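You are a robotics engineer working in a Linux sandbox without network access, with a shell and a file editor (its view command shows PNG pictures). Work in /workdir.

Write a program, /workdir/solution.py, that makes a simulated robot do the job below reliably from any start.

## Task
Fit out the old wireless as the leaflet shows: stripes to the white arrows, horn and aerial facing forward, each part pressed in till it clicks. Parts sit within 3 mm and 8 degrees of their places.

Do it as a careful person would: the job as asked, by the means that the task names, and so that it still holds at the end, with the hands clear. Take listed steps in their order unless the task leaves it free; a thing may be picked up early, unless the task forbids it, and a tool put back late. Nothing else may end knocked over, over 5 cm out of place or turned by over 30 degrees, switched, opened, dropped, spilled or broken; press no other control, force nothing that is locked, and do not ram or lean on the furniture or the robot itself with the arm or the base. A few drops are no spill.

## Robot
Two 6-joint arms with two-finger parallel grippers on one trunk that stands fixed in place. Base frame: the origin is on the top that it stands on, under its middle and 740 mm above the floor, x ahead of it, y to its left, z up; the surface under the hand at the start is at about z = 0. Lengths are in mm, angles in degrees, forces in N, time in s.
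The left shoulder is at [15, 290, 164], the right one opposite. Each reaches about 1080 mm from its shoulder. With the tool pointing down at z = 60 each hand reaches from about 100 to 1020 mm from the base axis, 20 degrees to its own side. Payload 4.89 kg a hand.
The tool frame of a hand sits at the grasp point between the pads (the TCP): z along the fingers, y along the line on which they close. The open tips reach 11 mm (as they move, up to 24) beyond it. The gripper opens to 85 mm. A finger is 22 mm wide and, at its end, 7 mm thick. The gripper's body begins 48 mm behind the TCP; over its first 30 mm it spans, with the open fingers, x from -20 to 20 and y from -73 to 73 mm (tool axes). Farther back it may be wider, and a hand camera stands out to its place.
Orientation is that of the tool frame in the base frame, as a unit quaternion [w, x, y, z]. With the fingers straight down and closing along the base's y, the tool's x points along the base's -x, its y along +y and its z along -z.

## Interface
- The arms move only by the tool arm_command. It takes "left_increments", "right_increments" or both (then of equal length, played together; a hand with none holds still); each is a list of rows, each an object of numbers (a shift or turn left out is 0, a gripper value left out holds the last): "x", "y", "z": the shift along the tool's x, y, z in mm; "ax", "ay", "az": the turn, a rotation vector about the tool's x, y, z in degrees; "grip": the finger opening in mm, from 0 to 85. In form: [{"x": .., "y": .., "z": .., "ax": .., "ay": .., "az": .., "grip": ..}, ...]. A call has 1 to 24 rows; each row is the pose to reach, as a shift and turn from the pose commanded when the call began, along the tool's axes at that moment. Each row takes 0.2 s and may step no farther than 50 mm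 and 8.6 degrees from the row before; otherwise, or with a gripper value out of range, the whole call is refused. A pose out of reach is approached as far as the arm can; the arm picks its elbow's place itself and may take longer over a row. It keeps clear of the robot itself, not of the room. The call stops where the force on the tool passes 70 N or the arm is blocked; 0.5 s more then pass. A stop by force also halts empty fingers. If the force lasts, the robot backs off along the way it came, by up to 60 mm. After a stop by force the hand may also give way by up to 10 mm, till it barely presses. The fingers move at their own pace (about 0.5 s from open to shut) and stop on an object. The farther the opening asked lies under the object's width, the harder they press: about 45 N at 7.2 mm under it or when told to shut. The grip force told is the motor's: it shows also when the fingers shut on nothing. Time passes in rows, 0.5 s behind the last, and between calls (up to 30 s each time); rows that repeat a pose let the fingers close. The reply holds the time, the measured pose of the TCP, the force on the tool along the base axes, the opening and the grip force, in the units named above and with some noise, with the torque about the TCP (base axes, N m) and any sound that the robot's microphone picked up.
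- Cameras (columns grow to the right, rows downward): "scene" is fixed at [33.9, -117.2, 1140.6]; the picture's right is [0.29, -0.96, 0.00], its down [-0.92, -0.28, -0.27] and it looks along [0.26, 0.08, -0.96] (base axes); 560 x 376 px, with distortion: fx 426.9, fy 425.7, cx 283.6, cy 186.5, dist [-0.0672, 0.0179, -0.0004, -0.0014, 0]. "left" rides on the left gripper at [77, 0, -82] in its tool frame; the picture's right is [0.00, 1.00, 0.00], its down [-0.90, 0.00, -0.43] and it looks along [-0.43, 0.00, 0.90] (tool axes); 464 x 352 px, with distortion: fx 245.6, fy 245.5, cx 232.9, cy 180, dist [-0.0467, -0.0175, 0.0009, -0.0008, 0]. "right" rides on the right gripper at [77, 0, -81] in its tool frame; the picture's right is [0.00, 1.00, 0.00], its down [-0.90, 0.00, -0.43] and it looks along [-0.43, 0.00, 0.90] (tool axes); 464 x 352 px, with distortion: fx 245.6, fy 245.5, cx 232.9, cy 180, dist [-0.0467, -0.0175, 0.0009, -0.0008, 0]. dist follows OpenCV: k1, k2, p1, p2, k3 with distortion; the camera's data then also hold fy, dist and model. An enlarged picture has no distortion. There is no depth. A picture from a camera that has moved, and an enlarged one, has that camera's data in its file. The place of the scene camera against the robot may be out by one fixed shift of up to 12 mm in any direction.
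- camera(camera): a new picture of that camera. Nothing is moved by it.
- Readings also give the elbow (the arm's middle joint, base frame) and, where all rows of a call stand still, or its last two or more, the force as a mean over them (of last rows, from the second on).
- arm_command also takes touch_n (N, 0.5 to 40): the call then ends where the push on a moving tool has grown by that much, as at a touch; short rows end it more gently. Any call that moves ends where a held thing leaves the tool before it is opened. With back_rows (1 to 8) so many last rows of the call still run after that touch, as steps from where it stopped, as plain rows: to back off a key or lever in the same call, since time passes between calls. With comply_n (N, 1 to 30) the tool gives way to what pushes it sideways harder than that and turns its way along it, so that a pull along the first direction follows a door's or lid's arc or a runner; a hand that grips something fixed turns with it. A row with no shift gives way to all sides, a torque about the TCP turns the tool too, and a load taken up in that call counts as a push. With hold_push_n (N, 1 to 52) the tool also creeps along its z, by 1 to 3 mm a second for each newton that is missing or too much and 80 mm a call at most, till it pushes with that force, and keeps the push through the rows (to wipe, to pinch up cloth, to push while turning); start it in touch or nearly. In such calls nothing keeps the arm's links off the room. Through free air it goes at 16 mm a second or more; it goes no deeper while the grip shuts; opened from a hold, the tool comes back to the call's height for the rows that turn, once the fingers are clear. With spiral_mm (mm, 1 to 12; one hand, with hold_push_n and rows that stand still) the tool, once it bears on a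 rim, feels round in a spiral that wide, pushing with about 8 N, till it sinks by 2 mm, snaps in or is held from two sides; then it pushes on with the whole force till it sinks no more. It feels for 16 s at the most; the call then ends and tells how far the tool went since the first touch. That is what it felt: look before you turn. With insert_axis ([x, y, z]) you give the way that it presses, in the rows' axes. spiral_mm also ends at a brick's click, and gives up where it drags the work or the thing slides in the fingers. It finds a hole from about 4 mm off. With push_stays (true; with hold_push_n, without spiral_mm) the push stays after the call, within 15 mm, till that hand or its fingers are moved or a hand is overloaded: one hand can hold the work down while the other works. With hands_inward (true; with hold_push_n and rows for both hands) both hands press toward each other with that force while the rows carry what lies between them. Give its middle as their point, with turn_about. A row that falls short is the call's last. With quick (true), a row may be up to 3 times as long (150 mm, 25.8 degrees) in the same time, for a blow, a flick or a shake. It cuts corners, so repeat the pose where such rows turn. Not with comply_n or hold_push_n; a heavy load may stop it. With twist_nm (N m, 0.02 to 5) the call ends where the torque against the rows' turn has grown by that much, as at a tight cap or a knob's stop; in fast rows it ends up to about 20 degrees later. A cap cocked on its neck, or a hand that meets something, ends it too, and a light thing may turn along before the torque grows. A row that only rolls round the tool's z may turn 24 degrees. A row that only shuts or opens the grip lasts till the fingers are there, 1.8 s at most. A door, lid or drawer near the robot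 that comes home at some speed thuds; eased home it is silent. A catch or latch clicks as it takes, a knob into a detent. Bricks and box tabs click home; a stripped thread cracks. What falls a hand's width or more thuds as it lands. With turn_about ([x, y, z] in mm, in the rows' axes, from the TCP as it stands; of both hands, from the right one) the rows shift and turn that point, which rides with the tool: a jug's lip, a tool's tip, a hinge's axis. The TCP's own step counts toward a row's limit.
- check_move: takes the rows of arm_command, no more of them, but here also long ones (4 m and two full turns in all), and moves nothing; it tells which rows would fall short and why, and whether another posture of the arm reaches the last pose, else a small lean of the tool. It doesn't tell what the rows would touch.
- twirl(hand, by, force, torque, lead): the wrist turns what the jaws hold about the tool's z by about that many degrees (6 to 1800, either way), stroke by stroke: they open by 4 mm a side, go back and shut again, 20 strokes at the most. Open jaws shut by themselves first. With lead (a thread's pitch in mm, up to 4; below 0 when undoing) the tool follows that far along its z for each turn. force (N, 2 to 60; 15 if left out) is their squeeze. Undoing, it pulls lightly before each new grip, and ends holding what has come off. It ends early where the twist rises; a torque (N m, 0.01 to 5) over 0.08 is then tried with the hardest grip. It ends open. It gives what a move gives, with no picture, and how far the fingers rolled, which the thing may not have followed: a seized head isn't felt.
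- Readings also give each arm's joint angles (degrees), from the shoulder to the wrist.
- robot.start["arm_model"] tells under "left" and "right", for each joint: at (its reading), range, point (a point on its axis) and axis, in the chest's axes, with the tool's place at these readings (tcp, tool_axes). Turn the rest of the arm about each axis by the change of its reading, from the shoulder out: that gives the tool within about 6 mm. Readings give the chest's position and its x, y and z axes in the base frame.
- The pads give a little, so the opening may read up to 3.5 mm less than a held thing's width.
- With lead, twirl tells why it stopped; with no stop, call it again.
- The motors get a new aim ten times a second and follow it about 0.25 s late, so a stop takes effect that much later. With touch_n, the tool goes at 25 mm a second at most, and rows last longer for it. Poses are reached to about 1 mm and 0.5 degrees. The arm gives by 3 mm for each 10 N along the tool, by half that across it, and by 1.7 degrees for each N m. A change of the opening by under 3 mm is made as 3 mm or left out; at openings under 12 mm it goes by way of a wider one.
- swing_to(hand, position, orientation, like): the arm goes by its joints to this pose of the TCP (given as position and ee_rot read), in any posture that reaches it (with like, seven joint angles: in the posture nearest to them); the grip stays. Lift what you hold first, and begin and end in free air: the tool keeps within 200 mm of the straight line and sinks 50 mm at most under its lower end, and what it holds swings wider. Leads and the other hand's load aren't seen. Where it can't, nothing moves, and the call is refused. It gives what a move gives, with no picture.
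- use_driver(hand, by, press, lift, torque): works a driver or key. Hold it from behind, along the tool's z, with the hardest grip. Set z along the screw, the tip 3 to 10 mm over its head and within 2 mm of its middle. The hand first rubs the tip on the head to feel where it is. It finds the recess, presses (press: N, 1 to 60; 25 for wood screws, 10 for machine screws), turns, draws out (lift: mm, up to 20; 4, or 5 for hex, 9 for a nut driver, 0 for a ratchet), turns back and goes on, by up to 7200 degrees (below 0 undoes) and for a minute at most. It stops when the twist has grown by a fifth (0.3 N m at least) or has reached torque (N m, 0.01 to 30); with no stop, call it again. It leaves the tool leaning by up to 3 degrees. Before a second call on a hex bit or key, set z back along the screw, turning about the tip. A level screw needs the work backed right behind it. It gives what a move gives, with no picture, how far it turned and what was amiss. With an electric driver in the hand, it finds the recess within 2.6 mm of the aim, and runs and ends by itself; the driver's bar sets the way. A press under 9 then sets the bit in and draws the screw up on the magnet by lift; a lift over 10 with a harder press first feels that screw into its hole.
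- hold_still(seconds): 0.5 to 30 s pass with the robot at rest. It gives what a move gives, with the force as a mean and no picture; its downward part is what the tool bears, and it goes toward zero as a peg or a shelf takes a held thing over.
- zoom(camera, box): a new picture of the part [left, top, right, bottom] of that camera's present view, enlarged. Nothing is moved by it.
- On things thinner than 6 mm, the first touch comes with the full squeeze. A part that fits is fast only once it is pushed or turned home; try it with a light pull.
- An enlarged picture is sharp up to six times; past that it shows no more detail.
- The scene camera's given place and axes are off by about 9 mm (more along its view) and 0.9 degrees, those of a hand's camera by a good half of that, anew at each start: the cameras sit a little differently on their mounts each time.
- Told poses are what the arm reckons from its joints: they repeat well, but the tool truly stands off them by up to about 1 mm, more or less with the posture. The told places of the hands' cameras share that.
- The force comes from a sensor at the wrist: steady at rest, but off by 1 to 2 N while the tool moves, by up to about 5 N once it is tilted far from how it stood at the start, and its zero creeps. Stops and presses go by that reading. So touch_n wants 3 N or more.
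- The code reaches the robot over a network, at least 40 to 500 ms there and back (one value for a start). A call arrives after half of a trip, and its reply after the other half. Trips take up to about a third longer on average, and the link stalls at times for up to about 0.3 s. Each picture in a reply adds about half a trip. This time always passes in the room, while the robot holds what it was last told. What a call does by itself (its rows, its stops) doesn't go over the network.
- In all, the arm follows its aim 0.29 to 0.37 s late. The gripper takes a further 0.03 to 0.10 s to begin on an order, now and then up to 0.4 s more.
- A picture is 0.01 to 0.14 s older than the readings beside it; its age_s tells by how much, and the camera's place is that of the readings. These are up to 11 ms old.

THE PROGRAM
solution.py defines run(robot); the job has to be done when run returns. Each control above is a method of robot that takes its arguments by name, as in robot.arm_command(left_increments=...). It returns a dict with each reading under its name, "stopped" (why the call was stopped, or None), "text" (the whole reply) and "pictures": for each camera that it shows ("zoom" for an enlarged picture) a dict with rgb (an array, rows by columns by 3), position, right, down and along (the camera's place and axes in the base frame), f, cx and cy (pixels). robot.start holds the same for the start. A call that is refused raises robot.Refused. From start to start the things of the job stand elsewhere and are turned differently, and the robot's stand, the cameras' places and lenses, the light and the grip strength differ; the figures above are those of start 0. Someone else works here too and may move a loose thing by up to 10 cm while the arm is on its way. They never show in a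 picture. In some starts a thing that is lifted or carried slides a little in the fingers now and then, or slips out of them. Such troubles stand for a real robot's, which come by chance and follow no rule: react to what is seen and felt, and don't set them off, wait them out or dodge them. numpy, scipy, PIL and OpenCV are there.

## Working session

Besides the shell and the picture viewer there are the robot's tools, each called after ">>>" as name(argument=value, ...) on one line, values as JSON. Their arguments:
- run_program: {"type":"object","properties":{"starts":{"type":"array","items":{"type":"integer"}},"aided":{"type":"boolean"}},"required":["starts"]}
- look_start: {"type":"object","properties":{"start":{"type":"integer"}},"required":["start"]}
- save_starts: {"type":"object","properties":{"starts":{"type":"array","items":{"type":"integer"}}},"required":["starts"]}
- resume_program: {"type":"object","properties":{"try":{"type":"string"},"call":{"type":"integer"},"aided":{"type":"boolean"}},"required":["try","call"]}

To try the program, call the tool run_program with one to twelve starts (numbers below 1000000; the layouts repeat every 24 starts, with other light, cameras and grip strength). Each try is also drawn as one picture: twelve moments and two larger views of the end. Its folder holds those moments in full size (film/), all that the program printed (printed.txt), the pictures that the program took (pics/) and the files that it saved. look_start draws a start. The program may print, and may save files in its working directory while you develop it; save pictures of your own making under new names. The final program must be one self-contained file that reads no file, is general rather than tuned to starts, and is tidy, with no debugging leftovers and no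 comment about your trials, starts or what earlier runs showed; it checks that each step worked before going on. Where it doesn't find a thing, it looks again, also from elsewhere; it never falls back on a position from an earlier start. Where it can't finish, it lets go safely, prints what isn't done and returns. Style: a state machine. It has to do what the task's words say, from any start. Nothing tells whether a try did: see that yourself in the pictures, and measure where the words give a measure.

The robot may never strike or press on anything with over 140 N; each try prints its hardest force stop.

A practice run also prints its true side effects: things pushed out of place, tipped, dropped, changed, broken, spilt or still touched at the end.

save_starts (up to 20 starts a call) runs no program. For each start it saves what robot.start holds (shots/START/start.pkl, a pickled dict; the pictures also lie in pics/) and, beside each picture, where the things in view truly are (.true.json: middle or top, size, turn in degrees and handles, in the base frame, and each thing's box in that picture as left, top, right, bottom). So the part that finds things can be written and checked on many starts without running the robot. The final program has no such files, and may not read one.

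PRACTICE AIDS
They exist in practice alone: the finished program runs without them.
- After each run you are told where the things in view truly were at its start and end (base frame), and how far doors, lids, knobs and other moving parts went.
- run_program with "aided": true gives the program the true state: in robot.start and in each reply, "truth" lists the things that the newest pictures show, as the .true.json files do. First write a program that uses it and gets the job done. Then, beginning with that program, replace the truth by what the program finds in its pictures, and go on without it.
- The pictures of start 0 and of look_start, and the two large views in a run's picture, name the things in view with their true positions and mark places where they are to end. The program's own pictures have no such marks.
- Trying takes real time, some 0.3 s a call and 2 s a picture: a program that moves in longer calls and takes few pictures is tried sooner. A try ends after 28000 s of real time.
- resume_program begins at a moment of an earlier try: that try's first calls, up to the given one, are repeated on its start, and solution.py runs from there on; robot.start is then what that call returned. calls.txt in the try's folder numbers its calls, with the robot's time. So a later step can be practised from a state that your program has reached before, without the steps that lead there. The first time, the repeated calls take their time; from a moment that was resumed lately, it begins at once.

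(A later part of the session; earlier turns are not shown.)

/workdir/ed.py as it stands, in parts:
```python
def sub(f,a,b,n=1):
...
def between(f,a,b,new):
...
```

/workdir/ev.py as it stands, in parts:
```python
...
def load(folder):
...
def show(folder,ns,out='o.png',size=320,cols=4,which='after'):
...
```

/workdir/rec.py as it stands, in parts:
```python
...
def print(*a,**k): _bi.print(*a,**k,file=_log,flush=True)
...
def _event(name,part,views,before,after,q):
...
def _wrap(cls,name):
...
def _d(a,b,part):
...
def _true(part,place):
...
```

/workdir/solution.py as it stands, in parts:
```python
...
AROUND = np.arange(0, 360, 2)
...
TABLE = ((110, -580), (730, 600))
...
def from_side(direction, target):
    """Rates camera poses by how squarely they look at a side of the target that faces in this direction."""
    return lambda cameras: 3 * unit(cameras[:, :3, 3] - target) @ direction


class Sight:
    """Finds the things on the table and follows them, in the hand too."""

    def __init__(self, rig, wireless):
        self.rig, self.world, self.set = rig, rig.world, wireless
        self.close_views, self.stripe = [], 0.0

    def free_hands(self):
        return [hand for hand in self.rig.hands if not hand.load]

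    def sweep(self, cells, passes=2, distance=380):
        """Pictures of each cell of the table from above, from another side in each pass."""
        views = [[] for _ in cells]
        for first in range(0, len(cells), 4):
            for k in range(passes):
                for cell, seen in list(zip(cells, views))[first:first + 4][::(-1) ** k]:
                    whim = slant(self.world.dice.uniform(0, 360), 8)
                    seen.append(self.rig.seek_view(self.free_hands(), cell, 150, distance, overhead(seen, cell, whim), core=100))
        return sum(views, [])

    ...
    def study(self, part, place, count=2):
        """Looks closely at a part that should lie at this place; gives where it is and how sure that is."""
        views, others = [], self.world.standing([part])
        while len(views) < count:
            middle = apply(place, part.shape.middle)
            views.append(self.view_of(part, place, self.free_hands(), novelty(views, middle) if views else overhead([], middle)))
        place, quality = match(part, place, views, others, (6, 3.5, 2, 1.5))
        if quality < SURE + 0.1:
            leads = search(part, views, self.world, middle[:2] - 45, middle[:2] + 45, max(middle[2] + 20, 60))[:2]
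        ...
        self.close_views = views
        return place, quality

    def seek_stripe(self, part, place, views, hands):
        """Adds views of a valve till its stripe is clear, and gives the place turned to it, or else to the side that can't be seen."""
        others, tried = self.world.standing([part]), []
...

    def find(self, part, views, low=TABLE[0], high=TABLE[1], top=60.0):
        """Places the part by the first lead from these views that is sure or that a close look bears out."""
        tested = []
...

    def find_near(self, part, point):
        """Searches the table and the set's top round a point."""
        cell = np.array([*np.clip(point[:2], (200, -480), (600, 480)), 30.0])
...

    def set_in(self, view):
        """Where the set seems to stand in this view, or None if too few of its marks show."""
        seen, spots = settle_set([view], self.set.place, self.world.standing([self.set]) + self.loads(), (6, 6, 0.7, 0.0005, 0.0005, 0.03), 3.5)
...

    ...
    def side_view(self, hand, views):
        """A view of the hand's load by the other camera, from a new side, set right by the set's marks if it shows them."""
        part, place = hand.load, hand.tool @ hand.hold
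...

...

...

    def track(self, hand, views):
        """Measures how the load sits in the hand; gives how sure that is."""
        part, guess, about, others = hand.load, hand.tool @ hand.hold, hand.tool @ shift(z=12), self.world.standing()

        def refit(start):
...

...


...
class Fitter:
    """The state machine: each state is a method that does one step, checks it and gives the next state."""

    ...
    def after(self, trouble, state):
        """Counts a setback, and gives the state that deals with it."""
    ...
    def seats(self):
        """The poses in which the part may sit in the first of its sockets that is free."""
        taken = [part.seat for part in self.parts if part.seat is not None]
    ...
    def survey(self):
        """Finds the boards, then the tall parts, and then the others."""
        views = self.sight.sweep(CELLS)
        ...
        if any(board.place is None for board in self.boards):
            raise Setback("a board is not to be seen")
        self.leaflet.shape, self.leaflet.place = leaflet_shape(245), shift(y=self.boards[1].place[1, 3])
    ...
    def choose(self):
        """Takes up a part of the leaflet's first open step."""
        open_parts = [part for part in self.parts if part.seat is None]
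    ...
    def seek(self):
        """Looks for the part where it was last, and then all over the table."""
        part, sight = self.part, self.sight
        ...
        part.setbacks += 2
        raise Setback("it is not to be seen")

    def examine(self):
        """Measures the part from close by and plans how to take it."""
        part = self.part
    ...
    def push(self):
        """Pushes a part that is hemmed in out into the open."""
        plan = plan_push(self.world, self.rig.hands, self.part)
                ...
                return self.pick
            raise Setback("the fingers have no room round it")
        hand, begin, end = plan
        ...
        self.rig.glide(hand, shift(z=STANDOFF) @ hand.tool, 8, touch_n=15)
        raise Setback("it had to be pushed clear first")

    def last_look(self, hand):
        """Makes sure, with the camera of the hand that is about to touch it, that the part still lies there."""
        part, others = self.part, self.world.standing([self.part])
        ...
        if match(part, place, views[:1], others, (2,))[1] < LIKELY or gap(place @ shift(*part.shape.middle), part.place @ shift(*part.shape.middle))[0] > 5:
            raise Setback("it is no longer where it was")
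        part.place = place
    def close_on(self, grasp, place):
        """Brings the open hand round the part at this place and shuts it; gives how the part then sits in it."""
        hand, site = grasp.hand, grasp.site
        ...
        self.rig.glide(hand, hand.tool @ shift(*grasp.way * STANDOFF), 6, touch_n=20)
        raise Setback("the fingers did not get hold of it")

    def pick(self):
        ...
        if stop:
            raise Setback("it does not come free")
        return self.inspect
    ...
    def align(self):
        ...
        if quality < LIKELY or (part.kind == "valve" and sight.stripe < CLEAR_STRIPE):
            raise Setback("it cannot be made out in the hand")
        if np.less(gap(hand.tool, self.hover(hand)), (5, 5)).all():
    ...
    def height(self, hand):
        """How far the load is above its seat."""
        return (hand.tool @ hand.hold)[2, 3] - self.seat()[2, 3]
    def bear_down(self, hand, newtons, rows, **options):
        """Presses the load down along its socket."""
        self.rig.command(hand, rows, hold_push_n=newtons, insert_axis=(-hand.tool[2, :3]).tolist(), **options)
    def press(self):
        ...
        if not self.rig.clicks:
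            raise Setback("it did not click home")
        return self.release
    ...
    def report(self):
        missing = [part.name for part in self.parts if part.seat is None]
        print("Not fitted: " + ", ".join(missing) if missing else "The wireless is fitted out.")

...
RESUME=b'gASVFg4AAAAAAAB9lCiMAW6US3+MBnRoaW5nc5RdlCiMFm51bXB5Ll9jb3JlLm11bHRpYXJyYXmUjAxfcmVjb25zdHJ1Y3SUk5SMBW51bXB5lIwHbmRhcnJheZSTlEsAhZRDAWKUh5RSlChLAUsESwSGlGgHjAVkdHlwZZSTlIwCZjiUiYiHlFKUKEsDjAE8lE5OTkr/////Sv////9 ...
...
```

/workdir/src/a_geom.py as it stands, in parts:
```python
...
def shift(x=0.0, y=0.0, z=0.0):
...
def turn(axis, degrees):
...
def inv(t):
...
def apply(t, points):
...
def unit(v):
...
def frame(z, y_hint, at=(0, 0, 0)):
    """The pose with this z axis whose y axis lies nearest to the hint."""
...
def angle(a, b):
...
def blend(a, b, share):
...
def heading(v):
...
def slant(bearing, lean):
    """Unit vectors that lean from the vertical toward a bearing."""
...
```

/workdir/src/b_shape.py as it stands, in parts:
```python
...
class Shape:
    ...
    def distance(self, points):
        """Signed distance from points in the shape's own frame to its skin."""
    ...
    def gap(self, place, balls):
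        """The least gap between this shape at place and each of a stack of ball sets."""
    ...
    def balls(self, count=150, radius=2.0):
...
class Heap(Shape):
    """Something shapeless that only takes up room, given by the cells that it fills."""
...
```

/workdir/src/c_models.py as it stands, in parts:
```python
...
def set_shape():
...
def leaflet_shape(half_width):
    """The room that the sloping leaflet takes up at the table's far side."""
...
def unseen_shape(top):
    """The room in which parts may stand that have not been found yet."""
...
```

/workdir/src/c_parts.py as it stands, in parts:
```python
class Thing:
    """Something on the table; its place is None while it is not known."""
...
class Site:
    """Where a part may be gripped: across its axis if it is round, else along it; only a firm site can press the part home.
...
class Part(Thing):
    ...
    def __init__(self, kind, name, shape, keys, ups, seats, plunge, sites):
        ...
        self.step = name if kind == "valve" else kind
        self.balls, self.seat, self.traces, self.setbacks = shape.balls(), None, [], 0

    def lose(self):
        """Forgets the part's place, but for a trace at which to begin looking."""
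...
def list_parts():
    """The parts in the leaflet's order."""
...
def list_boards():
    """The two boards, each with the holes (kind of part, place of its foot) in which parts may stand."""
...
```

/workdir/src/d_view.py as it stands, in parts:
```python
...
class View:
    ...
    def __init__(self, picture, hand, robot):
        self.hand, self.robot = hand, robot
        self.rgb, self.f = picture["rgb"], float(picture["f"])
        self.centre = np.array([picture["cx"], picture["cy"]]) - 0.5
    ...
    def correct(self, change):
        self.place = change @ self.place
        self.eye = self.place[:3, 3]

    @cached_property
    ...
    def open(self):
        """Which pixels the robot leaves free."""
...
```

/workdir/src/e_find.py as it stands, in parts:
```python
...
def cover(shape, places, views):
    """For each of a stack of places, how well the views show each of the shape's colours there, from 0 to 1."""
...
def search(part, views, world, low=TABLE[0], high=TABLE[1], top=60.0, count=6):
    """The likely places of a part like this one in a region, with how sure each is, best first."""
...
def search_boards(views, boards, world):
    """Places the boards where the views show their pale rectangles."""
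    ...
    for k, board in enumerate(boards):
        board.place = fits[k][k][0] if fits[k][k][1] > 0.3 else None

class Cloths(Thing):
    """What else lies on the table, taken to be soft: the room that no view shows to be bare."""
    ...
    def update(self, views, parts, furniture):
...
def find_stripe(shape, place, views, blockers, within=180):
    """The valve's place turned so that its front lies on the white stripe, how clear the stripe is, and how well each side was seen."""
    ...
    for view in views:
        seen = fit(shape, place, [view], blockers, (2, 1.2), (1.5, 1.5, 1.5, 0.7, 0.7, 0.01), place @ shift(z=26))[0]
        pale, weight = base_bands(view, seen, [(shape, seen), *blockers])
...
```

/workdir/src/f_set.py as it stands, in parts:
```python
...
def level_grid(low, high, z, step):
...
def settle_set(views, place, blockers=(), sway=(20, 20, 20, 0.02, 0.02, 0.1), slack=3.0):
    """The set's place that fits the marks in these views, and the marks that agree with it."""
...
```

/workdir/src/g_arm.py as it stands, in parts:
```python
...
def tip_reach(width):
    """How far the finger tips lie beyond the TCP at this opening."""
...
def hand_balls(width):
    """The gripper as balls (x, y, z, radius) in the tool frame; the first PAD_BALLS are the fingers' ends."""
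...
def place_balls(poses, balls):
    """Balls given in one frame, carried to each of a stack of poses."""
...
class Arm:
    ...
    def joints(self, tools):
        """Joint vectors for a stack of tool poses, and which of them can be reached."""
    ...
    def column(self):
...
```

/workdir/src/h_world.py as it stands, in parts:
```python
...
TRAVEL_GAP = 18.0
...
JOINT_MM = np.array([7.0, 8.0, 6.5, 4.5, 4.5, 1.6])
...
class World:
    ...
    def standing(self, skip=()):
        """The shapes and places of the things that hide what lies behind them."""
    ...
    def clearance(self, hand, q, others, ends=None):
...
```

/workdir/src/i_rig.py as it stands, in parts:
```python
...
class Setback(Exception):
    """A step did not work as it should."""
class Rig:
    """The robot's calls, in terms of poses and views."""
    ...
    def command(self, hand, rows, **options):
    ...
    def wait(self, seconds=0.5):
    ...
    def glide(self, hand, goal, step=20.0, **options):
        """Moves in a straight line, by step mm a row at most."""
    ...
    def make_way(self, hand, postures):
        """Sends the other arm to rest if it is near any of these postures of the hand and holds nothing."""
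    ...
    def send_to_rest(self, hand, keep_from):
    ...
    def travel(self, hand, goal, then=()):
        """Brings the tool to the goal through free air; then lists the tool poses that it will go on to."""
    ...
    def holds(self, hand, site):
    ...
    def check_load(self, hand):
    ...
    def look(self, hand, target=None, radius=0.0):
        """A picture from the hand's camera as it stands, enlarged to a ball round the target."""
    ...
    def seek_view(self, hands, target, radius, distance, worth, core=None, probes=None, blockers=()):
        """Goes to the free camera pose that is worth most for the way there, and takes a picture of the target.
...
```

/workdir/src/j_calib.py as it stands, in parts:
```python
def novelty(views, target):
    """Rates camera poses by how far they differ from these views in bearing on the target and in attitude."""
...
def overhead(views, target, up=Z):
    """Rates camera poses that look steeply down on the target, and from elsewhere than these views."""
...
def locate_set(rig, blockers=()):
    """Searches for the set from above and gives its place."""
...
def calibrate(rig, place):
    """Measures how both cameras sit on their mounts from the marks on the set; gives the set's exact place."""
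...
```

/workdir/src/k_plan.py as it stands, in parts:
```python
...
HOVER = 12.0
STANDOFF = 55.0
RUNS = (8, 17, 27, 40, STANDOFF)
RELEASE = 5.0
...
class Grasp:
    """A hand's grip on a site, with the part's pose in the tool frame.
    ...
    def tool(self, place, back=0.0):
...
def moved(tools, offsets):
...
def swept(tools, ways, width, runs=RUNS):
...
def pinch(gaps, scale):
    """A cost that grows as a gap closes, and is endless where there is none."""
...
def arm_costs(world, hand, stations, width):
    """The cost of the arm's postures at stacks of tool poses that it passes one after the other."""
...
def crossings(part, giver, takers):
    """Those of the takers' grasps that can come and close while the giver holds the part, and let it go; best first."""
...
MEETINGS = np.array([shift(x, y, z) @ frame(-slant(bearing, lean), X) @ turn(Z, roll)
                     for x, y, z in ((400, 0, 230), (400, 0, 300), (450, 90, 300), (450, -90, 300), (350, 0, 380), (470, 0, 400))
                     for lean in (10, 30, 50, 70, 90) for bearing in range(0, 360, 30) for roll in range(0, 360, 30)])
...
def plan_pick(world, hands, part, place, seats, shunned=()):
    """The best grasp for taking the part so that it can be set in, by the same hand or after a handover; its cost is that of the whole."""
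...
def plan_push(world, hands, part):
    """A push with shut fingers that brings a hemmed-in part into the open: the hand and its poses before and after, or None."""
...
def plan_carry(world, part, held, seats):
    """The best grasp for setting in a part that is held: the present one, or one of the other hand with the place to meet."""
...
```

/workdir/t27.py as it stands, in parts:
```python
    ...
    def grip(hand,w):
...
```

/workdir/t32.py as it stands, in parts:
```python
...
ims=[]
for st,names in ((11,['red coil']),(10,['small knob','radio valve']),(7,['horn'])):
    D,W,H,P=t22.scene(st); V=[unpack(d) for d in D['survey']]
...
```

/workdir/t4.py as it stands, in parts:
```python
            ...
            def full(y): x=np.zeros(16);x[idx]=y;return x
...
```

```bash
cd /workdir && cat src/k_plan.py rec.py build.py ev.py ed.py
```

```text
# ---------------------------------------------------------------- planning grasps

DEPTHS = (5.0, 11.0, 16.0, 19.5)
HOVER = 12.0
STANDOFF = 55.0
RUNS = (8, 17, 27, 40, STANDOFF)
RELEASE = 5.0
HANDOVER_COST = 1.6


class Grasp:
    """A hand's grip on a site, with the part's pose in the tool frame.

    The hand comes or goes at this opening along way (tool frame); seat is where this grip can set the part in."""

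    def __init__(self, hand, site, hold, cost=0.0, opening=None, way=-Z, seat=None):
        self.hand, self.site, self.hold, self.cost, self.way, self.seat = hand, site, hold, cost, way, seat
        self.opening = site.width + 12 if opening is None else opening

    def tool(self, place, back=0.0):
        return place @ inv(self.hold) @ shift(*self.way * back)


def moved(tools, offsets):
    tools = tools.copy()
    tools[..., :3, 3] += offsets
    return tools


def swept(tools, ways, width, runs=RUNS):
    return np.concatenate([place_balls(moved(tools, ways * run), hand_balls(width)) for run in runs], 1)


def pinch(gaps, scale):
    """A cost that grows as a gap closes, and is endless where there is none."""
    return np.where(gaps > 0, 2.0 * np.exp(-np.maximum(gaps, 0) / scale), np.inf)


def site_grasps(part, site, up):
    """Tool poses in the part's frame at which the fingers close on the site alone, and their costs.

    Among them are those that close square to up."""
    base = frame(-site.axis, np.cross(site.axis, up + (1e-3, 2e-3, 0)), site.at) if site.round else frame(-Z, site.axis, site.at)
    rolls = np.array([turn(Z, roll) for roll in range(0, 360, 15 if site.round else 180)])
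    pitches = np.array([turn(Y, pitch) for pitch in np.arange(-180, 180, 7.5)])
    tools = (base @ rolls[:, None, None] @ pitches[:, None] @ np.array([shift(z=-depth) for depth in DEPTHS])).reshape(-1, 4, 4)
    balls = place_balls(tools, hand_balls(site.width))
    costs = site.cost + ((np.resize(DEPTHS, len(tools)) - 5) / 14) ** 3 + pinch(part.shape.gap(np.eye(4), balls[:, PAD_BALLS:]), 0.7)
    usable = np.isfinite(costs) & (part.shape.gap(np.eye(4), balls[:, :PAD_BALLS]) > -1.6)
    return tools[usable], costs[usable]


def free_ways(world, part, place, tools, width, opening, margin):
    """How the open hand best leaves the part at this place from each tool pose, and the cost of the tight spots on that way."""
    shut, wide = place_balls(tools, hand_balls(width)), place_balls(tools, hand_balls(opening))
    costs = pinch(np.minimum(world.room(shut, [part]) - 0.6, world.room(wide, [part]) - margin), 2.2)
    live = np.flatnonzero(np.isfinite(costs))
    costs[live] += 0.5 * pinch(world.room(wide[live, PAD_BALLS:], [part]) - 1.5, 4)
    ways, best = np.zeros((len(tools), 3)), np.full(len(tools), np.inf)
    for extra, way in ((0.0, -tools[live, :3, 2]), (0.05, np.tile(Z, (len(live), 1)))):
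        balls = swept(tools[live], way, opening)
        cost = extra + 0.5 * pinch(world.room(balls, [part]) - margin, 2.2) + pinch(part.shape.gap(place, balls) - 0.3, 0.7)
        better = cost < best[live]
        best[live[better]], ways[live[better]] = cost[better], way[better]
    return costs + best, ways


def arm_costs(world, hand, stations, width):
    """The cost of the arm's postures at stacks of tool poses that it passes one after the other."""
    solved = [hand.arm.joints(tools) for tools in stations]
    ok = np.all([ok & (np.abs(q - solved[0][0]).max(1, initial=0) < 45) for q, ok in solved], 0)
    costs = np.where(ok, 0.0, np.inf)
    if ok.any():
        gaps = np.min([world.arm_room(hand, q[ok], hand_balls(width)[PAD_BALLS:], hand.other.arm.column()) for q, _ in solved], 0)
        slack = np.min([np.minimum(q[ok] - hand.arm.range[:, 0], hand.arm.range[:, 1] - q[ok]).min(1) for q, _ in solved], 0)
        costs[ok] = 0.5 * pinch(gaps - 2, 10) + 0.5 * pinch(slack - 3, 8)
    return costs


def by_cost(grasps):
    return sorted((grasp for grasp in grasps if np.isfinite(grasp.cost)), key=lambda grasp: grasp.cost)


def pick_grasps(world, hands, part, place):
    """The grasps that can take the part from this place, best first."""
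    found = []
    for site in part.sites:
        grasps, costs = site_grasps(part, site, place[2, :3])
        tools = place @ grasps
        costs += (angle(-tools[:, :3, 2], Z) / 70) ** 2 + 1.2 * np.abs(tools[:, 2, 1])
        tools, costs = tools[tools[:, 2, 2] < -0.25], costs[tools[:, 2, 2] < -0.25]
        wide, narrow = (free_ways(world, part, place, tools, site.width, min(site.width + spare, 85), 0.6) for spare in (13, 6))
        tight = narrow[0] + 0.8 < wide[0]
        costs += np.where(tight, narrow[0] + 0.8, wide[0])
        live = np.isfinite(costs)
        tools, costs, ways, spares = tools[live], costs[live], np.where(tight[:, None], narrow[1], wide[1])[live], np.where(tight, 6, 13)[live]
        costs += 0.5 * pinch(world.room(swept(tools, Z, site.width, RUNS[1::2]), [part]) - 0.6, 2.2)
        for hand in hands:
            totals = costs + arm_costs(world, hand, [tools, moved(tools, STANDOFF * ways), moved(tools, STANDOFF * Z)], site.width)
            found += [Grasp(hand, site, inv(tools[k]) @ place, totals[k], min(site.width + spares[k], 85), ways[k] @ tools[k, :3, :3])
                      for k in np.argsort(totals)[:400]]
    return by_cost(found)


def seat_grasps(world, part, seats, grasps):
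    """Those of the grasps that can set the part into one of the seats, with that seat and their way out, best first."""
    found, rise = [], (part.plunge + HOVER) * Z
    for hand, site in dict.fromkeys((grasp.hand, grasp.site) for grasp in grasps if grasp.site.firm):
        group = [grasp for grasp in grasps if grasp.hand is hand and grasp.site is site]
        local = inv(np.array([grasp.hold for grasp in group]))
        base = np.array([grasp.cost for grasp in group]) + (angle(-local[:, :3, 2], Z) / 45) ** 2 + np.abs(local[:, 2, 1]) + site.toll
        if part.kind == "valve":
            base += 0.5 * (angle((local @ CAMERA)[:, :3, 3] * (1, 1, 0), -Y) > 55)
        for seat in seats:
            k = np.argsort(base)[:min((local[:, 2, 2] < 0.05).sum(), 1500 // len(seats))]
            costs = base[k] + arm_costs(world, hand, [seat @ local[k], moved(seat @ local[k], rise)], site.width)
            k, costs = k[np.isfinite(costs)], costs[np.isfinite(costs)]
            tight, ways = free_ways(world, part, seat, seat @ local[k], site.width, site.width + RELEASE, -0.6)
            k, costs, ways = (v[np.isfinite(tight)] for v in (k, costs + tight, ways))
            tools = seat @ local[k]
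            costs += 0.5 * pinch(world.room(swept(tools, rise, site.width, (-0.06, 0.35, 0.7, 1.0)), [part]) - 0.3, 2.2)
            costs += 0.3 * arm_costs(world, hand, [moved(tools, STANDOFF * ways)], site.width)
            found += [Grasp(hand, site, group[i].hold, cost, site.width + RELEASE, way @ tool[:3, :3], seat) for i, cost, way, tool in zip(k, costs, ways, tools)]
    return by_cost(found)


def taker_grasps(world, hand, part, seats, up):
    """The grasps with which this hand could set the part in, were it handed over."""
    return seat_grasps(world, part, seats, [Grasp(hand, site, hold, cost) for site in part.sites if site.firm
                                            for tools, costs in [site_grasps(part, site, up)] for hold, cost in zip(inv(tools), costs)])


def crossings(part, giver, takers):
    """Those of the takers' grasps that can come and close while the giver holds the part, and let it go; best first."""
    found, tool = [], inv(giver.hold)[None]
    holding, leaving = place_balls(tool, hand_balls(giver.site.width)), swept(tool, -tool[:, :3, 2], giver.site.width + 9, (0, *RUNS))
    for site in part.sites if part.shape.gap(np.eye(4), leaving)[0] > -0.5 else ():
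        group = [taker for taker in takers if taker.site is site and angle(taker.hold[2, :3], giver.hold[2, :3]) > 55][:500]
        tools = inv(np.reshape([taker.hold for taker in group], (-1, 4, 4)))
        k = np.flatnonzero(ball_gap(place_balls(tools, hand_balls(site.width)), holding) > 2.2)[:60]
        coming = swept(tools[k], -tools[k, :3, 2], site.width + 11, (0, *RUNS))
        gaps = np.minimum(ball_gap(coming, holding), ball_gap(place_balls(tools[k], hand_balls(site.width)), leaving) + 1)
        costs = pinch(gaps - 2.2, 2.5) + pinch(part.shape.gap(np.eye(4), coming) - 0.5, 1.0)
        found += [Grasp(group[i].hand, site, group[i].hold, group[i].cost + cost, site.width + 11, seat=group[i].seat) for i, cost in zip(k, costs)]
    return by_cost(found)


MEETINGS = np.array([shift(x, y, z) @ frame(-slant(bearing, lean), X) @ turn(Z, roll)
                     for x, y, z in ((400, 0, 230), (400, 0, 300), (450, 90, 300), (450, -90, 300), (350, 0, 380), (470, 0, 400))
                     for lean in (10, 30, 50, 70, 90) for bearing in range(0, 360, 30) for roll in range(0, 360, 30)])


def meeting(world, part, giver, taker):
    """A place in free air at which the part can pass from one grasp to the other, or None."""
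    places = MEETINGS @ giver.hold
    solved = [grasp.hand.arm.joints(grasp.tool(places, back)) for back in (0, STANDOFF + 15) for grasp in (giver, taker)]
    k = np.flatnonzero(np.all([ok & (np.abs(q - solved[i % 2][0]).max(1) < 35) for i, (q, ok) in enumerate(solved)], 0))
    slack = np.min([np.minimum(q[k] - g.hand.arm.range[:, 0], g.hand.arm.range[:, 1] - q[k]).min(1, initial=99) for (q, _), g in zip(solved, 2 * (giver, taker))], 0)
    costs = pinch(slack, 10) + places[k, 2, 3] / 300 + (np.abs(solved[0][0][k] - giver.hand.q) @ JOINT_MM) / 2500
    order = np.argsort(costs)[:160]
    k, costs, bodies = k[order], costs[order], []
    for grasp, (q, _) in zip(2 * (giver, taker), solved):
        hand, ends = grasp.hand, np.concatenate([hand_balls(grasp.site.width + 11), place_balls(grasp.hold[None], part.balls[::4])[0]])
        costs += pinch(world.clearance(hand, q[k], hand.other.arm.column(), ends) - TRAVEL_GAP + 4, 6)
        bodies.append((np.concatenate(hand.arm.link_balls(q[k]), 1), place_balls(hand.arm.tools(q[k]), hand_balls(85)[PAD_BALLS:])))
    for i, j in ((0, 1), (1, 0), (0, 3), (3, 0), (2, 1), (1, 2)):
        costs += 0.3 * pinch(ball_gap(bodies[i][0], np.concatenate(bodies[j], 1)) - 14, 15)
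    return places[k[costs.argmin()]] if np.isfinite(costs).any() else None


def plan_pick(world, hands, part, place, seats, shunned=()):
    """The best grasp for taking the part so that it can be set in, by the same hand or after a handover; its cost is that of the whole."""
    picks = pick_grasps(world, hands, part, place)
    for pick in picks:
        pick.cost += sum(1.5 for tool in shunned if np.less(gap(tool, pick.tool(place)), (12, 12)).all())
    best, cost = None, np.inf
    for direct in seat_grasps(world, part, seats, picks)[:1]:
        best, cost = next(pick for pick in picks if pick.hold is direct.hold), direct.cost
    picks, pairs = by_cost(picks), []
    for hand in hands:
        mine = [pick for pick in picks if pick.hand is hand and pick.cost + HANDOVER_COST + 0.8 < cost]
        takers = taker_grasps(world, hand.other, part, seats, place[2, :3]) if mine else []
        for site in part.sites:
            for pick in [pick for pick in mine if pick.site is site][:10]:
                pairs += [(pick.cost + taker.cost + HANDOVER_COST, pick, taker) for taker in crossings(part, pick, takers)[:1]]
    for total, pick, taker in sorted(pairs, key=lambda pair: pair[0])[:8]:
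        if total < cost and meeting(world, part, Grasp(pick.hand, pick.site, pick.hold), taker) is not None:
            best, cost = pick, total
    if best:
        best.cost = cost
    return best


def plan_push(world, hands, part):
    """A push with shut fingers that brings a hemmed-in part into the open: the hand and its poses before and after, or None."""
    place, middle, options = part.place, part.middle, []
    body = place_balls(shift(z=2.5)[None] @ place, part.balls)
    halo = np.array([(*(middle + 0.6 * (apply(place, site.at) - middle) + (site.width / 2 + 13) * slant(bearing, 90) + 6 * Z), 9)
                     for site in part.sites for bearing in range(0, 360, 30)])
    axis = heading(place[:3, 2])
    for bearing in axis + np.arange(0, 360, 180 if part.kind == "valve" else 30):
        way, runs = slant(bearing, 90), np.arange(0, 61, 6.0)
        gaps = world.room(body + np.c_[runs[:, None] * way, 0 * runs][:, None], [part])
        free = np.cumprod(gaps > min(gaps[0], 0) - 1.2).astype(bool) & (runs > 10)
        line = middle - np.arange(0, 2 * part.shape.reach)[:, None] * way
        rear = line[np.flatnonzero(part.shape.distance(apply(inv(place), line)) < 4).max(initial=0)]
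        tools = np.array([frame(-slant(toward, lean), way, rear - 13 * way - 5 * Z) @ turn(Z, roll) @ shift(z=-tip_reach(0))
                          for toward, lean in [(0, 0), *((b, a) for b in bearing + np.arange(0, 360, 45) for a in (15, 30))] for roll in range(0, 360, 90)])
        coming = swept(tools, Z, 0, (0, *RUNS))
        costs = pinch(world.room(coming) - 0.5, 2.2) + (angle(-tools[:, :3, 2], Z) / 40) ** 2
        for run in runs[free][::-2]:
            ends = moved(tools, (run + 10) * way)
            room = np.minimum(world.room(halo[:, None] + (*(run * way), 0), [part]), 6).mean()
            totals = costs + pinch(world.room(swept(tools, way, 0, np.linspace(0, run + 10, 5)), [part]) - 0.5, 2.2) - room + run / 60
            for hand in hands if np.all(np.abs(middle + run * way - (400, 0, 0))[:2] < (240, 520)) else ():
                total = totals + arm_costs(world, hand, [tools, ends, moved(tools, STANDOFF * Z)], 0)
                options.append((total.min(), hand, tools[total.argmin()], ends[total.argmin()]))
    best = min(options, key=lambda option: option[0], default=(np.inf,))
    return best[1:] if np.isfinite(best[0]) else None


def plan_carry(world, part, held, seats):
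    """The best grasp for setting in a part that is held: the present one, or one of the other hand with the place to meet."""
    best, place = next(iter(seat_grasps(world, part, seats, [held])), None), None
    if not best or best.cost > HANDOVER_COST + 1.2:
        takers = crossings(part, held, taker_grasps(world, held.hand.other, part, seats, held.hold[1, :3]))
        for taker in takers[:40:4]:
            if not best or taker.cost + HANDOVER_COST < best.cost:
                place = meeting(world, part, held, taker)
                if place is not None:
                    return taker, place
    return best, None
import pickle as _pk, time as _tm, traceback as _tb, base64 as _b64
import builtins as _bi
_log=open('log.txt','w')
def print(*a,**k): _bi.print(*a,**k,file=_log,flush=True)
np.set_printoptions(suppress=True,precision=1,linewidth=200)
class _Rec:
    def __init__(s,robot):
        s._r=robot; s.start=robot.start; s.Refused=robot.Refused; s._f=open('calls.pkl','wb'); s.n=globals().get('RESUME_N',0) if robot.start.get('time_s',0)>1 else 0; s._put('start',{},robot.start); s.t=robot.start.get('time_s',0); s.truth=[]
    def _put(s,name,kw,r):
        r=dict(r); r['pictures']={k:dict(v,rgb=cv2.imencode('.png',v['rgb'])[1].tobytes()) for k,v in r.get('pictures',{}).items()}
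        _pk.dump((name,kw,r),s._f); s._f.flush()
    def __getattr__(s,name):
        def call(**kw):
            r=getattr(s._r,name)(**kw); s.n+=1; s.t=r.get('time_s',s.t); s._put(name,kw,r); s.truth=r.get('truth') or s.truth
            st=r.get('stopped')
            if st: print(f'     [{s.n}] stop:',st.split(':',1)[-1].split(';')[0][:110].replace('the force on the tool changed by as much as was asked','touch'),[r[h+'_wrist_force'] for h in('left','right') if h+'_increments' in kw])
            for l in r['text'].split('\n'):
                if l.startswith('heard') or 'first touch' in l: print(f'     [{s.n}]',l[:200])
            return r
        return call
_ev=open('events.pkl','wb')
def _event(name,part,views,before,after,q):
    _pk.dump(dict(name=name,n=REC.n,part=part.name,before=before,after=after,q=q,others=[(t.name,t.place) for t in FIT.world.things if t.place is not None and t is not part and t.opaque],
        views=[dict(n=v.n,place=v.place,f=v.f,centre=v.centre,robot=v.robot,hand=v.hand.name,gains=v.hand.gains) for v in views]),_ev); _ev.flush()
def _wrap(cls,name):
    def deco(f):
        old=getattr(cls,name); setattr(cls,name,lambda s,*a,**k: f(old,s,*a,**k))
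    return deco
def _d(a,b,part):
    m=shift(*part.shape.middle); d=inv(a@m)@b@m; return f"d{d[:3,3]} r{Rotation.from_matrix(d[:3,:3]).as_rotvec(degrees=True)}"
def _true(part,place):
    c=apply(place,part.shape.middle); T=[t for t in REC.truth if part.kind in t['name'] and 'board' not in t['name'] and 'centre' in t]
    if not T: return ''
    t=min(T,key=lambda t:np.linalg.norm(c-t['centre'])); return f"err{c-t['centre']} tilt {angle(place[:3,2],Z):.0f}/{t['tilt']} yaw {heading(place[:3,0]):.0f}/{t['yaw']:.0f}"
@_wrap(Rig,'look')
def _(old,s,*a,**k): v=old(s,*a,**k); v.n=REC.n; return v
@_wrap(Sight,'study')
def _(old,s,part,place,*a,**k):
    r=old(s,part,place,*a,**k); _event('study',part,s.close_views,place,*r); print(f'   [{REC.n}] study {part.name} q{r[1]:.2f} at',apply(r[0],part.shape.middle).round(),_true(part,r[0])); return r
@_wrap(Sight,'seek_stripe')
def _(old,s,part,place,views,*a,**k):
    r=old(s,part,place,views,*a,**k); _event('stripe',part,views,place,r,s.stripe); print(f'   [{REC.n}] stripe {s.stripe:.2f} views {len(views)} elev {90-angle(-r[:3,1],Z):.0f}'); return r
@_wrap(Sight,'find')
def _(old,s,part,*a,**k):
    r=old(s,part,*a,**k); print(f'   [{REC.n}] find {part.name}',part.middle.round() if r else None); return r
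@_wrap(Sight,'track')
def _(old,s,hand,views,*a,**k):
    b=hand.tool@hand.hold; q=old(s,hand,views,*a,**k); p=hand.tool@hand.hold; _event('track',hand.load,views,b,p,q)
    print(f'   [{REC.n}] track {len(views)}v q{q:.2f}',f's{s.stripe:.2f}' if hand.load.kind=='valve' else '',_d(b,p,hand.load),_true(hand.load,p)); return q
@_wrap(Sight,'follow_set')
def _(old,s,view):
    b=s.set.place; r=old(s,view); d=inv(b)@s.set.place; print(f'   [{REC.n}] set',r,d[:3,3],round(heading(d[:3,0]),2)); return r
@_wrap(Fitter,'last_look')
def _(old,s,hand):
    b=s.part.place; old(s,hand); print(f'   [{REC.n}] last look',_d(b,s.part.place,s.part),_true(s.part,s.part.place))
@_wrap(Fitter,'height')
def _(old,s,hand): r=old(s,hand); print(f'   [{REC.n}] height {r:.1f} off',(inv(s.seat())@hand.tool@hand.hold)[:2,3],'w',hand.width); return r
def _state(F):
    return dict(n=REC.n,things=[(t.place,getattr(t,'seat',None),getattr(t,'traces',None)) for t in F.world.things],hands=[(h.mount,h.gains,h.load and F.parts.index(h.load),h.load and h.load.sites.index(h.site),h.hold) for h in F.rig.hands],
        part=F.part and F.parts.index(F.part),stripe=F.sight.stripe)
def run(robot):
    global REC,FIT
    REC=_Rec(robot); t0=_tm.process_time(); F=FIT=Fitter(REC); state=F.find_set; states={}
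    if 'RESUME' in globals():
        S=_pk.loads(_b64.b64decode(RESUME)); F.leaflet.shape=leaflet_shape(245); state=getattr(F,S['state']); F.sight.stripe=S['stripe']
        for t,(p,seat,tr) in zip(F.world.things,S['things']): t.place,t.seat,t.traces=p,seat,tr
        for h,(m,g,l,si,ho) in zip(F.rig.hands,S['hands']):
            h.mount,h.gains,h.hold=m,g,ho
            if l is not None: h.load=F.parts[l]; h.site=h.load.sites[si]
        F.part=None if S['part'] is None else F.parts[S['part']]
        if 'RESUME_HOOK' in globals(): state=RESUME_HOOK(F) or state
    try:
        while state:
            nm=state.__name__; g=F.grasp; extra=''
            if nm in('choose','decide','survey','recover','inspect'): states[REC.n]=dict(_state(F),state=nm); _pk.dump(states,open('states.pkl','wb'))
            if nm in('pick','carry','hand_over'):
                T=g.tool(F.part.place if nm=='pick' else g.seat); extra=f"{g.hand.name} site {F.part.sites.index(g.site)} depth {apply(g.hold,g.site.at)[2]:.0f} cost {g.cost:.1f} lean {angle(-T[:3,2],Z):.0f} open {g.opening:.0f} w {g.hand.other.width if nm=='hand_over' else g.hand.width}"
            if nm not in('choose','decide','check','inspect','align','release'): print(f"[{REC.n} {REC.t:.0f}s] {nm.upper()} {F.part.name if F.part and nm in('examine','seek') else ''}{extra}")
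            if nm=='choose' and sum(p.seat is not None for p in F.parts)>=globals().get('STOP_AFTER',99): break
            try: state=state()
            except (Setback,REC.Refused) as e:
                print('!! ',end=''); state=F.after(e,state)
    except Exception: print(_tb.format_exc()); _bi.print(_tb.format_exc()[-300:])
    _bi.print('cpu',round(_tm.process_time()-t0),'sim',REC.t,'calls',REC.n,'setbacks',[p.setbacks for p in F.parts],'fitted',sum(p.seat is not None for p in F.parts))
# build.py [files] [resume=runs/X:N] [NAME=value]
import glob,sys,pickle,base64
src=''.join(open(f).read() for f in sorted(glob.glob('src/*.py')))
for extra in sys.argv[1:]:
    if extra.startswith('resume='):
        d,n=extra[7:].split(':'); S=pickle.load(open(d+'/states.pkl','rb'))[int(n)]; print('resume at',n,S['state'])
        src+=f'\nRESUME_N={n}\nRESUME={base64.b64encode(pickle.dumps(S))!r}\n'
    elif '=' in extra: src+='\n'+extra+'\n'
    else: src+='\n\n'+open(extra).read()
open('solution.py','w').write(src); compile(src,'solution.py','exec'); print(len(src.split('\n')),'lines')
# events of a run: load(folder) -> list; views(e) rebuilds View objects; show(folder, [n...])
from dev import *
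_C={}
def load(folder):
    out=[]
    with open(folder+'/events.pkl','rb') as f:
        while True:
            try: out.append(pickle.load(f))
            except EOFError: return out
def getcalls(folder):
    if folder not in _C: _C[folder]=calls(folder)
    return _C[folder]
def base(folder):
    for l in open(folder+'/solution.py'):
        if l.startswith('RESUME_N='): return int(l[9:]) if getcalls(folder)[0][2].get('time_s',0)>1 else 0
    return 0
def evviews(folder,e):
    C=getcalls(folder); out=[]; b=base(folder)
    for d in e['views']:
        p=decode(list(C[d['n']-b][2]['pictures'].values())[0]); v=View(p,NS(name=d['hand'],mount=np.eye(4),gains=d['gains']),d['robot']); v.place=d['place']; v.eye=v.place[:3,3]; v.n=d['n']; out.append(v)
    return out
PARTS={p.name:p for p in list_parts()}
SHAPES={**{n:p.shape for n,p in PARTS.items()},**{b.name:b.shape for b in list_boards()},'set':set_shape(),'leaflet':leaflet_shape(245)}
def others(e): return [(SHAPES[n],p) for n,p in e['others']]
def truth(folder,n,kind,near):
    C=getcalls(folder); k=n-base(folder)
    while k>=0 and not C[k][2].get('truth'): k-=1
    T=[t for t in C[k][2].get('truth',[]) if kind in t['name'] and 'board' not in t['name'] and 'centre' in t]
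    return min(T,key=lambda t:np.linalg.norm(near-t['centre'])) if T else None
def show(folder,ns,out='o.png',size=320,cols=4,which='after'):
    ims=[]
    for e in load(folder):
        if e['n'] in ns and (e['name']!='stripe'):
            for v in evviews(folder,e):
                im=draw(v,[(PARTS[e['part']].shape,e[which])],2,size,blockers=others(e)); cv2.putText(im,f"{e['n']} {v.hand.name[0]} q{e['q']:.2f}",(3,14),0,.5,(255,255,0),1); ims.append(im)
    sheet(ims,out,cols)
def sheet(ims,out='o.png',cols=4):
    while len(ims)%cols: ims.append(0*ims[0])
    cv2.imwrite(out,np.vstack([np.hstack(ims[i:i+cols]) for i in range(0,len(ims),cols)])[...,::-1])
def restore(folder,n):
    from offline import Fake
    st=int(folder.split('start')[1]); S=pickle.load(open(folder+'/states.pkl','rb'))[n]; C=getcalls(folder); robot=Fake(st%24 if st%24<12 else 0)
    robot.start=dict(C[0][2]); k=n-base(folder)
    while 'left_position' not in C[k][2]: k-=1
    robot.r=dict(C[k][2]); robot.r['pictures']={}
    if 'arm_model' not in robot.start: robot.start['arm_model']=pickle.load(open('shots/0/start.pkl','rb'))['arm_model']
    for h in robot.h.values(): h.read(robot.r)
    F=Fitter(robot); F.rig.read(robot.r); F.leaflet.shape=leaflet_shape(245)
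    for t,(p,seat,tr) in zip(F.world.things,S['things']): t.place,t.seat,t.traces=p,seat,tr
    for h,(m,g,l,si,ho) in zip(F.rig.hands,S['hands']):
        h.mount,h.gains,h.hold=m,g,ho
        if l is not None: h.load=F.parts[l]; h.site=h.load.sites[si]
    F.part=None if S['part'] is None else F.parts[S['part']]
    return F
if __name__=='__main__': show('runs/'+sys.argv[1],list(map(int,sys.argv[2:])))
def sub(f,a,b,n=1):
    p='/workdir/src/'+f+'.py' if '.' not in f else '/workdir/'+f; s=open(p).read(); assert a in s,(f,a[:60]); assert n==0 or s.count(a)==n,(f,s.count(a),a[:60]); open(p,'w').write(s.replace(a,b))
def between(f,a,b,new):
    p='/workdir/src/'+f+'.py'; s=open(p).read(); i=s.index(a); j=s.index(b,i) if b else len(s); open(p,'w').write(s[:i]+new+s[j:])
```

```bash
cd /workdir && cp -r src /workdir/src_bak1 && cat > /tmp/e1.py <<'EOF'
from ed import *
# views carry how far off they may be
sub('d_view','''        self.hand, self.robot = hand, robot
''','''        self.hand, self.robot, self.corrected = hand, robot, False
''')
sub('d_view','''        self.place = change @ self.place
        self.eye = self.place[:3, 3]
''','''        self.place, self.corrected = change @ self.place, True
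        self.eye = self.place[:3, 3]

    def wobble(self, hand):
        """How far the view may be off as against this hand."""
        return 0.15 if self.hand is hand else 0.6 if self.corrected else 2.0
''')
sub('c_parts','''self.balls, self.seat, self.traces, self.setbacks = shape.balls(), None, [], 0''','''self.balls, self.seat, self.traces, self.setbacks = shape.balls(), None, [], 0
        self.front_known = kind != "valve"''')
sub('e_find','''(2, 1.2), (1.5, 1.5, 1.5, 0.7, 0.7, 0.01)''','''(3.5, 2, 1.2), (2.5, 2.5, 2.5, 0.7, 0.7, 0.01)''')
sub('k_plan','DEPTHS = (5.0, 11.0, 16.0, 19.5)','DEPTHS = (5.0, 10.0, 13.5, 16.5, 19.5)')
sub('k_plan','- 5) / 14) ** 3','- 5) / 12) ** 3')
between('k_plan','def plan_push','def plan_carry','''def plan_push(world, hands, part, cloths):
    """A push with shut fingers that brings a hemmed-in part into the open: the hand and its poses before and after, or None."""
    place, middle, options = part.place, part.middle, []
    body = place_balls(shift(z=2.5)[None] @ place, part.balls)
    halo = np.array([(*(middle + 0.6 * (apply(place, site.at) - middle) + (site.width / 2 + 13) * slant(bearing, 90) + 6 * Z), 9)
                     for site in part.sites for bearing in range(0, 360, 30)])

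    def tightness(balls, skip):
        return pinch(world.room(balls, [*skip, cloths]) - 0.5, 2.2) + np.clip(-world.room(balls, skip) / 5, 0, 2)

    for bearing in heading(place[:3, 2]) + np.arange(0, 360, 180 if part.kind == "valve" else 30):
        way, runs = slant(bearing, 90), np.arange(0, 85, 6.0)
        gaps = world.room(body + np.c_[runs[:, None] * way, 0 * runs][:, None], [part, cloths])
        free = np.cumprod(gaps > min(gaps[0], 0) - 1.2).astype(bool) & (runs > 10)
        line = middle - np.arange(0, 2 * part.shape.reach)[:, None] * way
        rear = line[np.flatnonzero(part.shape.distance(apply(inv(place), line)) < 4).max(initial=0)]
        tools = np.array([frame(-slant(toward, lean), way, rear - 13 * way - 5 * Z) @ turn(Z, roll) @ shift(z=-tip_reach(0))
                          for toward, lean in [(0, 0), *((b, a) for b in bearing + np.arange(0, 360, 45) for a in (15, 30))] for roll in range(0, 360, 90)])
        costs = tightness(swept(tools, Z, 0, (0, *RUNS)), []) + (angle(-tools[:, :3, 2], Z) / 40) ** 2
        for run in runs[free][::-2]:
            ends = moved(tools, (run + 10) * way)
            room = np.minimum(world.room(halo[:, None] + (*(run * way), 0), [part]), 6).mean()
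            totals = costs + tightness(swept(tools, way, 0, np.linspace(0, run + 10, 5)), [part]) - room + run / 60
            for hand in hands if np.all(np.abs(middle + run * way - (400, 0, 0))[:2] < (240, 520)) else ():
                total = totals + arm_costs(world, hand, [tools, ends, moved(tools, STANDOFF * Z)], 0)
                options.append((total.min(), hand, tools[total.argmin()], ends[total.argmin()]))
    best = min(options, key=lambda option: option[0], default=(np.inf,))
    return best[1:] if np.isfinite(best[0]) else None


def plan_rest(world, hand):
    """A tool pose at which the hand's load lies as low as it can on a bare spot of the table, or None."""
    part, fingers = hand.load, hand_balls(hand.site.width + 12)
    middle, corners = apply(hand.hold, part.shape.skin_at.mean(0)), apply(hand.hold, part.shape.corners)
    downs = slant(*np.mgrid[0:360:10, 0:86:5].reshape(2, -1))
    depths = np.maximum((corners @ downs.T).max(0), (fingers[:, :3] @ downs.T + fingers[:, 3:]).max(0) + 2)
    falls = depths - downs @ middle + angle(downs, Z) / 30 + 20 * (part.kind == "knob") * (downs @ hand.hold[:3, 2])
    spots = level_grid((180, -480), (641, 481), 0, 30.0).reshape(-1, 3)
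    disc = np.array([(*(r * slant(bearing, 90) + 50 * Z), 50) for r in (0, part.shape.reach - 20) for bearing in range(0, 360, 45)])
    spots = spots[np.minimum(*(world.room(disc * scale + np.c_[spots, np.full(len(spots), -1)][:, None]) for scale in ((1, 1, 1, 1), (1.5, 1.5, 0.3, 0.3)))) > 0]
    for k in np.argsort(falls)[:60:3] if len(spots) else ():
        level = shift(z=depths[k] - downs[k] @ middle) @ inv(frame(-downs[k], Y, middle))
        tools = np.array([shift(*spot) @ turn(Z, yaw) @ level for spot in spots for yaw in range(0, 360, 30)])
        costs = arm_costs(world, hand, [tools, moved(tools, STANDOFF * Z)], hand.site.width) + np.linalg.norm(tools[:, :3, 3] - (420, 0, 0), axis=1) / 300
        costs += pinch(world.room(swept(tools, Z, hand.site.width + 12, (0, *RUNS[1::2]))) - 1, 2.2)
        if np.isfinite(costs).any():
            return tools[costs.argmin()]
    return None


''')
EOF
python /tmp/e1.py
cat > src/l_sight.py <<'EOF'


# ---------------------------------------------------------------- looking at the parts

SURE, PROBABLE, LIKELY = 0.42, 0.33, 0.2
CLEAR_STRIPE = 0.5
CELLS = [np.array([x, side * y, 25.0]) for side in (1, -1) for x, y in ((240, 240), (440, 220), (440, 430), (240, 430))]
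FAR_CELLS = [np.array([x, y, 25.0]) for x, y in ((560, 330), (540, 60), (330, 0), (200, 0), (540, -330))]
SLIPS = np.array([shift(x, 0, z) @ turn(Y, a) for x in (-10, -5, 0, 5, 10) for z in (-6, 0, 6, 12) for a in range(-90, 91, 6)])


def from_side(direction, target):
    """Rates camera poses by how squarely they look at a side of the target that faces in this direction."""
    return lambda cameras: 3 * unit(cameras[:, :3, 3] - target) @ direction


class Sight:
    """Finds the things on the table and follows them, in the hand too."""

    def __init__(self, rig, wireless):
        self.rig, self.world, self.set = rig, rig.world, wireless
        self.close_views, self.stripe = [], 0.0

    def free_hands(self):
        return [hand for hand in self.rig.hands if not hand.load]

    def sweep(self, cells, passes=2, distance=380):
        """Pictures of each cell of the table from above, from another side in each pass."""
        views = [[] for _ in cells]
        for first in range(0, len(cells), 4):
            for k in range(passes):
                for cell, seen in list(zip(cells, views))[first:first + 4][::(-1) ** k]:
                    whim = slant(self.world.dice.uniform(0, 360), 8)
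                    seen.append(self.rig.seek_view(self.free_hands(), cell, 150, distance, overhead(seen, cell, whim), core=100))
        return sum(views, [])

    def sweep_round(self, point):
        return self.sweep([np.array([*np.clip(point[:2], (200, -480), (600, 480)), 30.0])], 3, 340)

    def view_of(self, part, place, hands, worth):
        middle, radius = apply(place, part.shape.middle), part.shape.reach + 14
        blockers = [(shape, at) for shape, at in self.world.standing([part]) if shape.distance(apply(inv(at), middle)) < 220]
        probes = apply(place, part.shape.skin_at[::len(part.shape.skin_at) // 14])
        return self.rig.seek_view(hands, middle, radius, 190 + 0.6 * radius, worth, 0.7 * radius, probes, blockers)

    def study(self, part, place, count=2):
        """Looks closely at a part that should lie at this place; gives where it is and how sure that is."""
        views, others, middle = [], self.world.standing([part]), apply(place, part.shape.middle)
        while len(views) < count:
            views.append(self.view_of(part, place, self.free_hands(), novelty(views, middle) if views else overhead([], middle)))
        place, quality = match(part, place, views, others, (6, 3.5, 2, 1.5))
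        if quality < SURE + 0.1:
            leads = search(part, views, self.world, middle[:2] - 45, middle[:2] + 45, max(middle[2] + 20, 60))[:2]
            place, quality = max([(place, quality)] + [match(part, lead, views, others, (3, 1.5)) for lead, _ in leads], key=lambda f: f[1])
        self.close_views = views
        return place, quality

    def seek_stripe(self, part, place, views, hands):
        """Adds views of a valve till its stripe is clear, and gives the place turned to it, or else to the side that can't be seen."""
        others, tried = self.world.standing([part]), []
        while True:
            place, self.stripe, seen = find_stripe(part.shape, place, views, others)
            part.front_known = self.stripe > CLEAR_STRIPE
            if part.front_known and seen[0] > 0.6:
                return place
            base, normals = apply(place, (0, 0, 26)), slant(AROUND - 90, 90) @ place[:3, :3].T
            wanted = 1 / (0.4 + ndimage.uniform_filter1d(seen, 25, mode="wrap")) + 3 * (self.stripe > 0.35) * (AROUND == 0)
            wanted *= (normals[:, 2] > -0.35) * np.all([angle(normals, normal) > 40 for normal in tried], 0)
            if len(tried) == 3 or not wanted.any():
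                return place if part.front_known else place @ turn(Z, AROUND[ndimage.uniform_filter1d(seen, 45, mode="wrap").argmin()])
            tried.append(normals[wanted.argmax()])
            views.append(self.view_of(part, place, hands, from_side(unit(tried[-1] + 0.3 * Z), base)))

    def find(self, part, views, low=TABLE[0], high=TABLE[1], top=60.0, count=6):
        """Places the part by the first lead from these views that is sure or that a close look bears out."""
        tested = []
        for place, quality in search(part, views, self.world, low, high, top, count):
            middle = apply(place, part.shape.middle)
            if quality < 0.1 or len(tested) == 4:
                break
            if all(np.linalg.norm(middle - other) > 25 for other in tested):
                tested.append(middle)
                if quality < SURE + 0.16 or part.kind == "horn":
                    place, quality = self.study(part, place)
                if quality > SURE:
                    part.place = place
                    return True
        return False

    def find_near(self, part, point):
        """Searches the table and the set's top round a point."""
        low, high = np.clip((point[:2] - 170, point[:2] + 170), *TABLE)
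        return self.find(part, self.sweep_round(point), low, high, 130.0, 10)

    def set_in(self, view):
        """Where the set seems to stand in this view, or None if too few of its marks show."""
        loads = [(hand.load.shape, hand.tool @ hand.hold) for hand in self.rig.hands if hand.load]
        seen, spots = settle_set([view], self.set.place, self.world.standing([self.set]) + loads, (6, 6, 0.7, 0.0005, 0.0005, 0.03), 3.5)
        return seen if len(spots[0]) >= 5 else None

    def put_set(self, place):
        self.set.place = place
        for part in self.world.things:
            if isinstance(part, Part) and part.seat is not None:
                part.place = place @ part.seat

    def follow_set(self, hand):
        """Puts the set where the hand's camera shows it; tells whether it does."""
        seen = self.set_in(self.rig.look(hand))
        if seen is not None:
            self.put_set(seen)
        return seen is not None

    def relocate_set(self):
        """Looks for the set afresh, and takes its new place if it has been moved."""
        seen = locate_set(self.rig)
        if not np.less(gap(seen, self.set.place), (4, 1.5)).all():
            self.put_set(seen)

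    def own_view(self, hand, part, place):
        return self.rig.look(hand, apply(place, part.shape.middle), part.shape.reach + 14)

    def side_view(self, hand, views, front=0.7):
        """A view of the hand's load by the other camera, from a new side, set right by the set's marks if it shows them."""
        part, place = hand.load, hand.tool @ hand.hold
        middle = apply(place, part.shape.middle)

        def worth(cameras):
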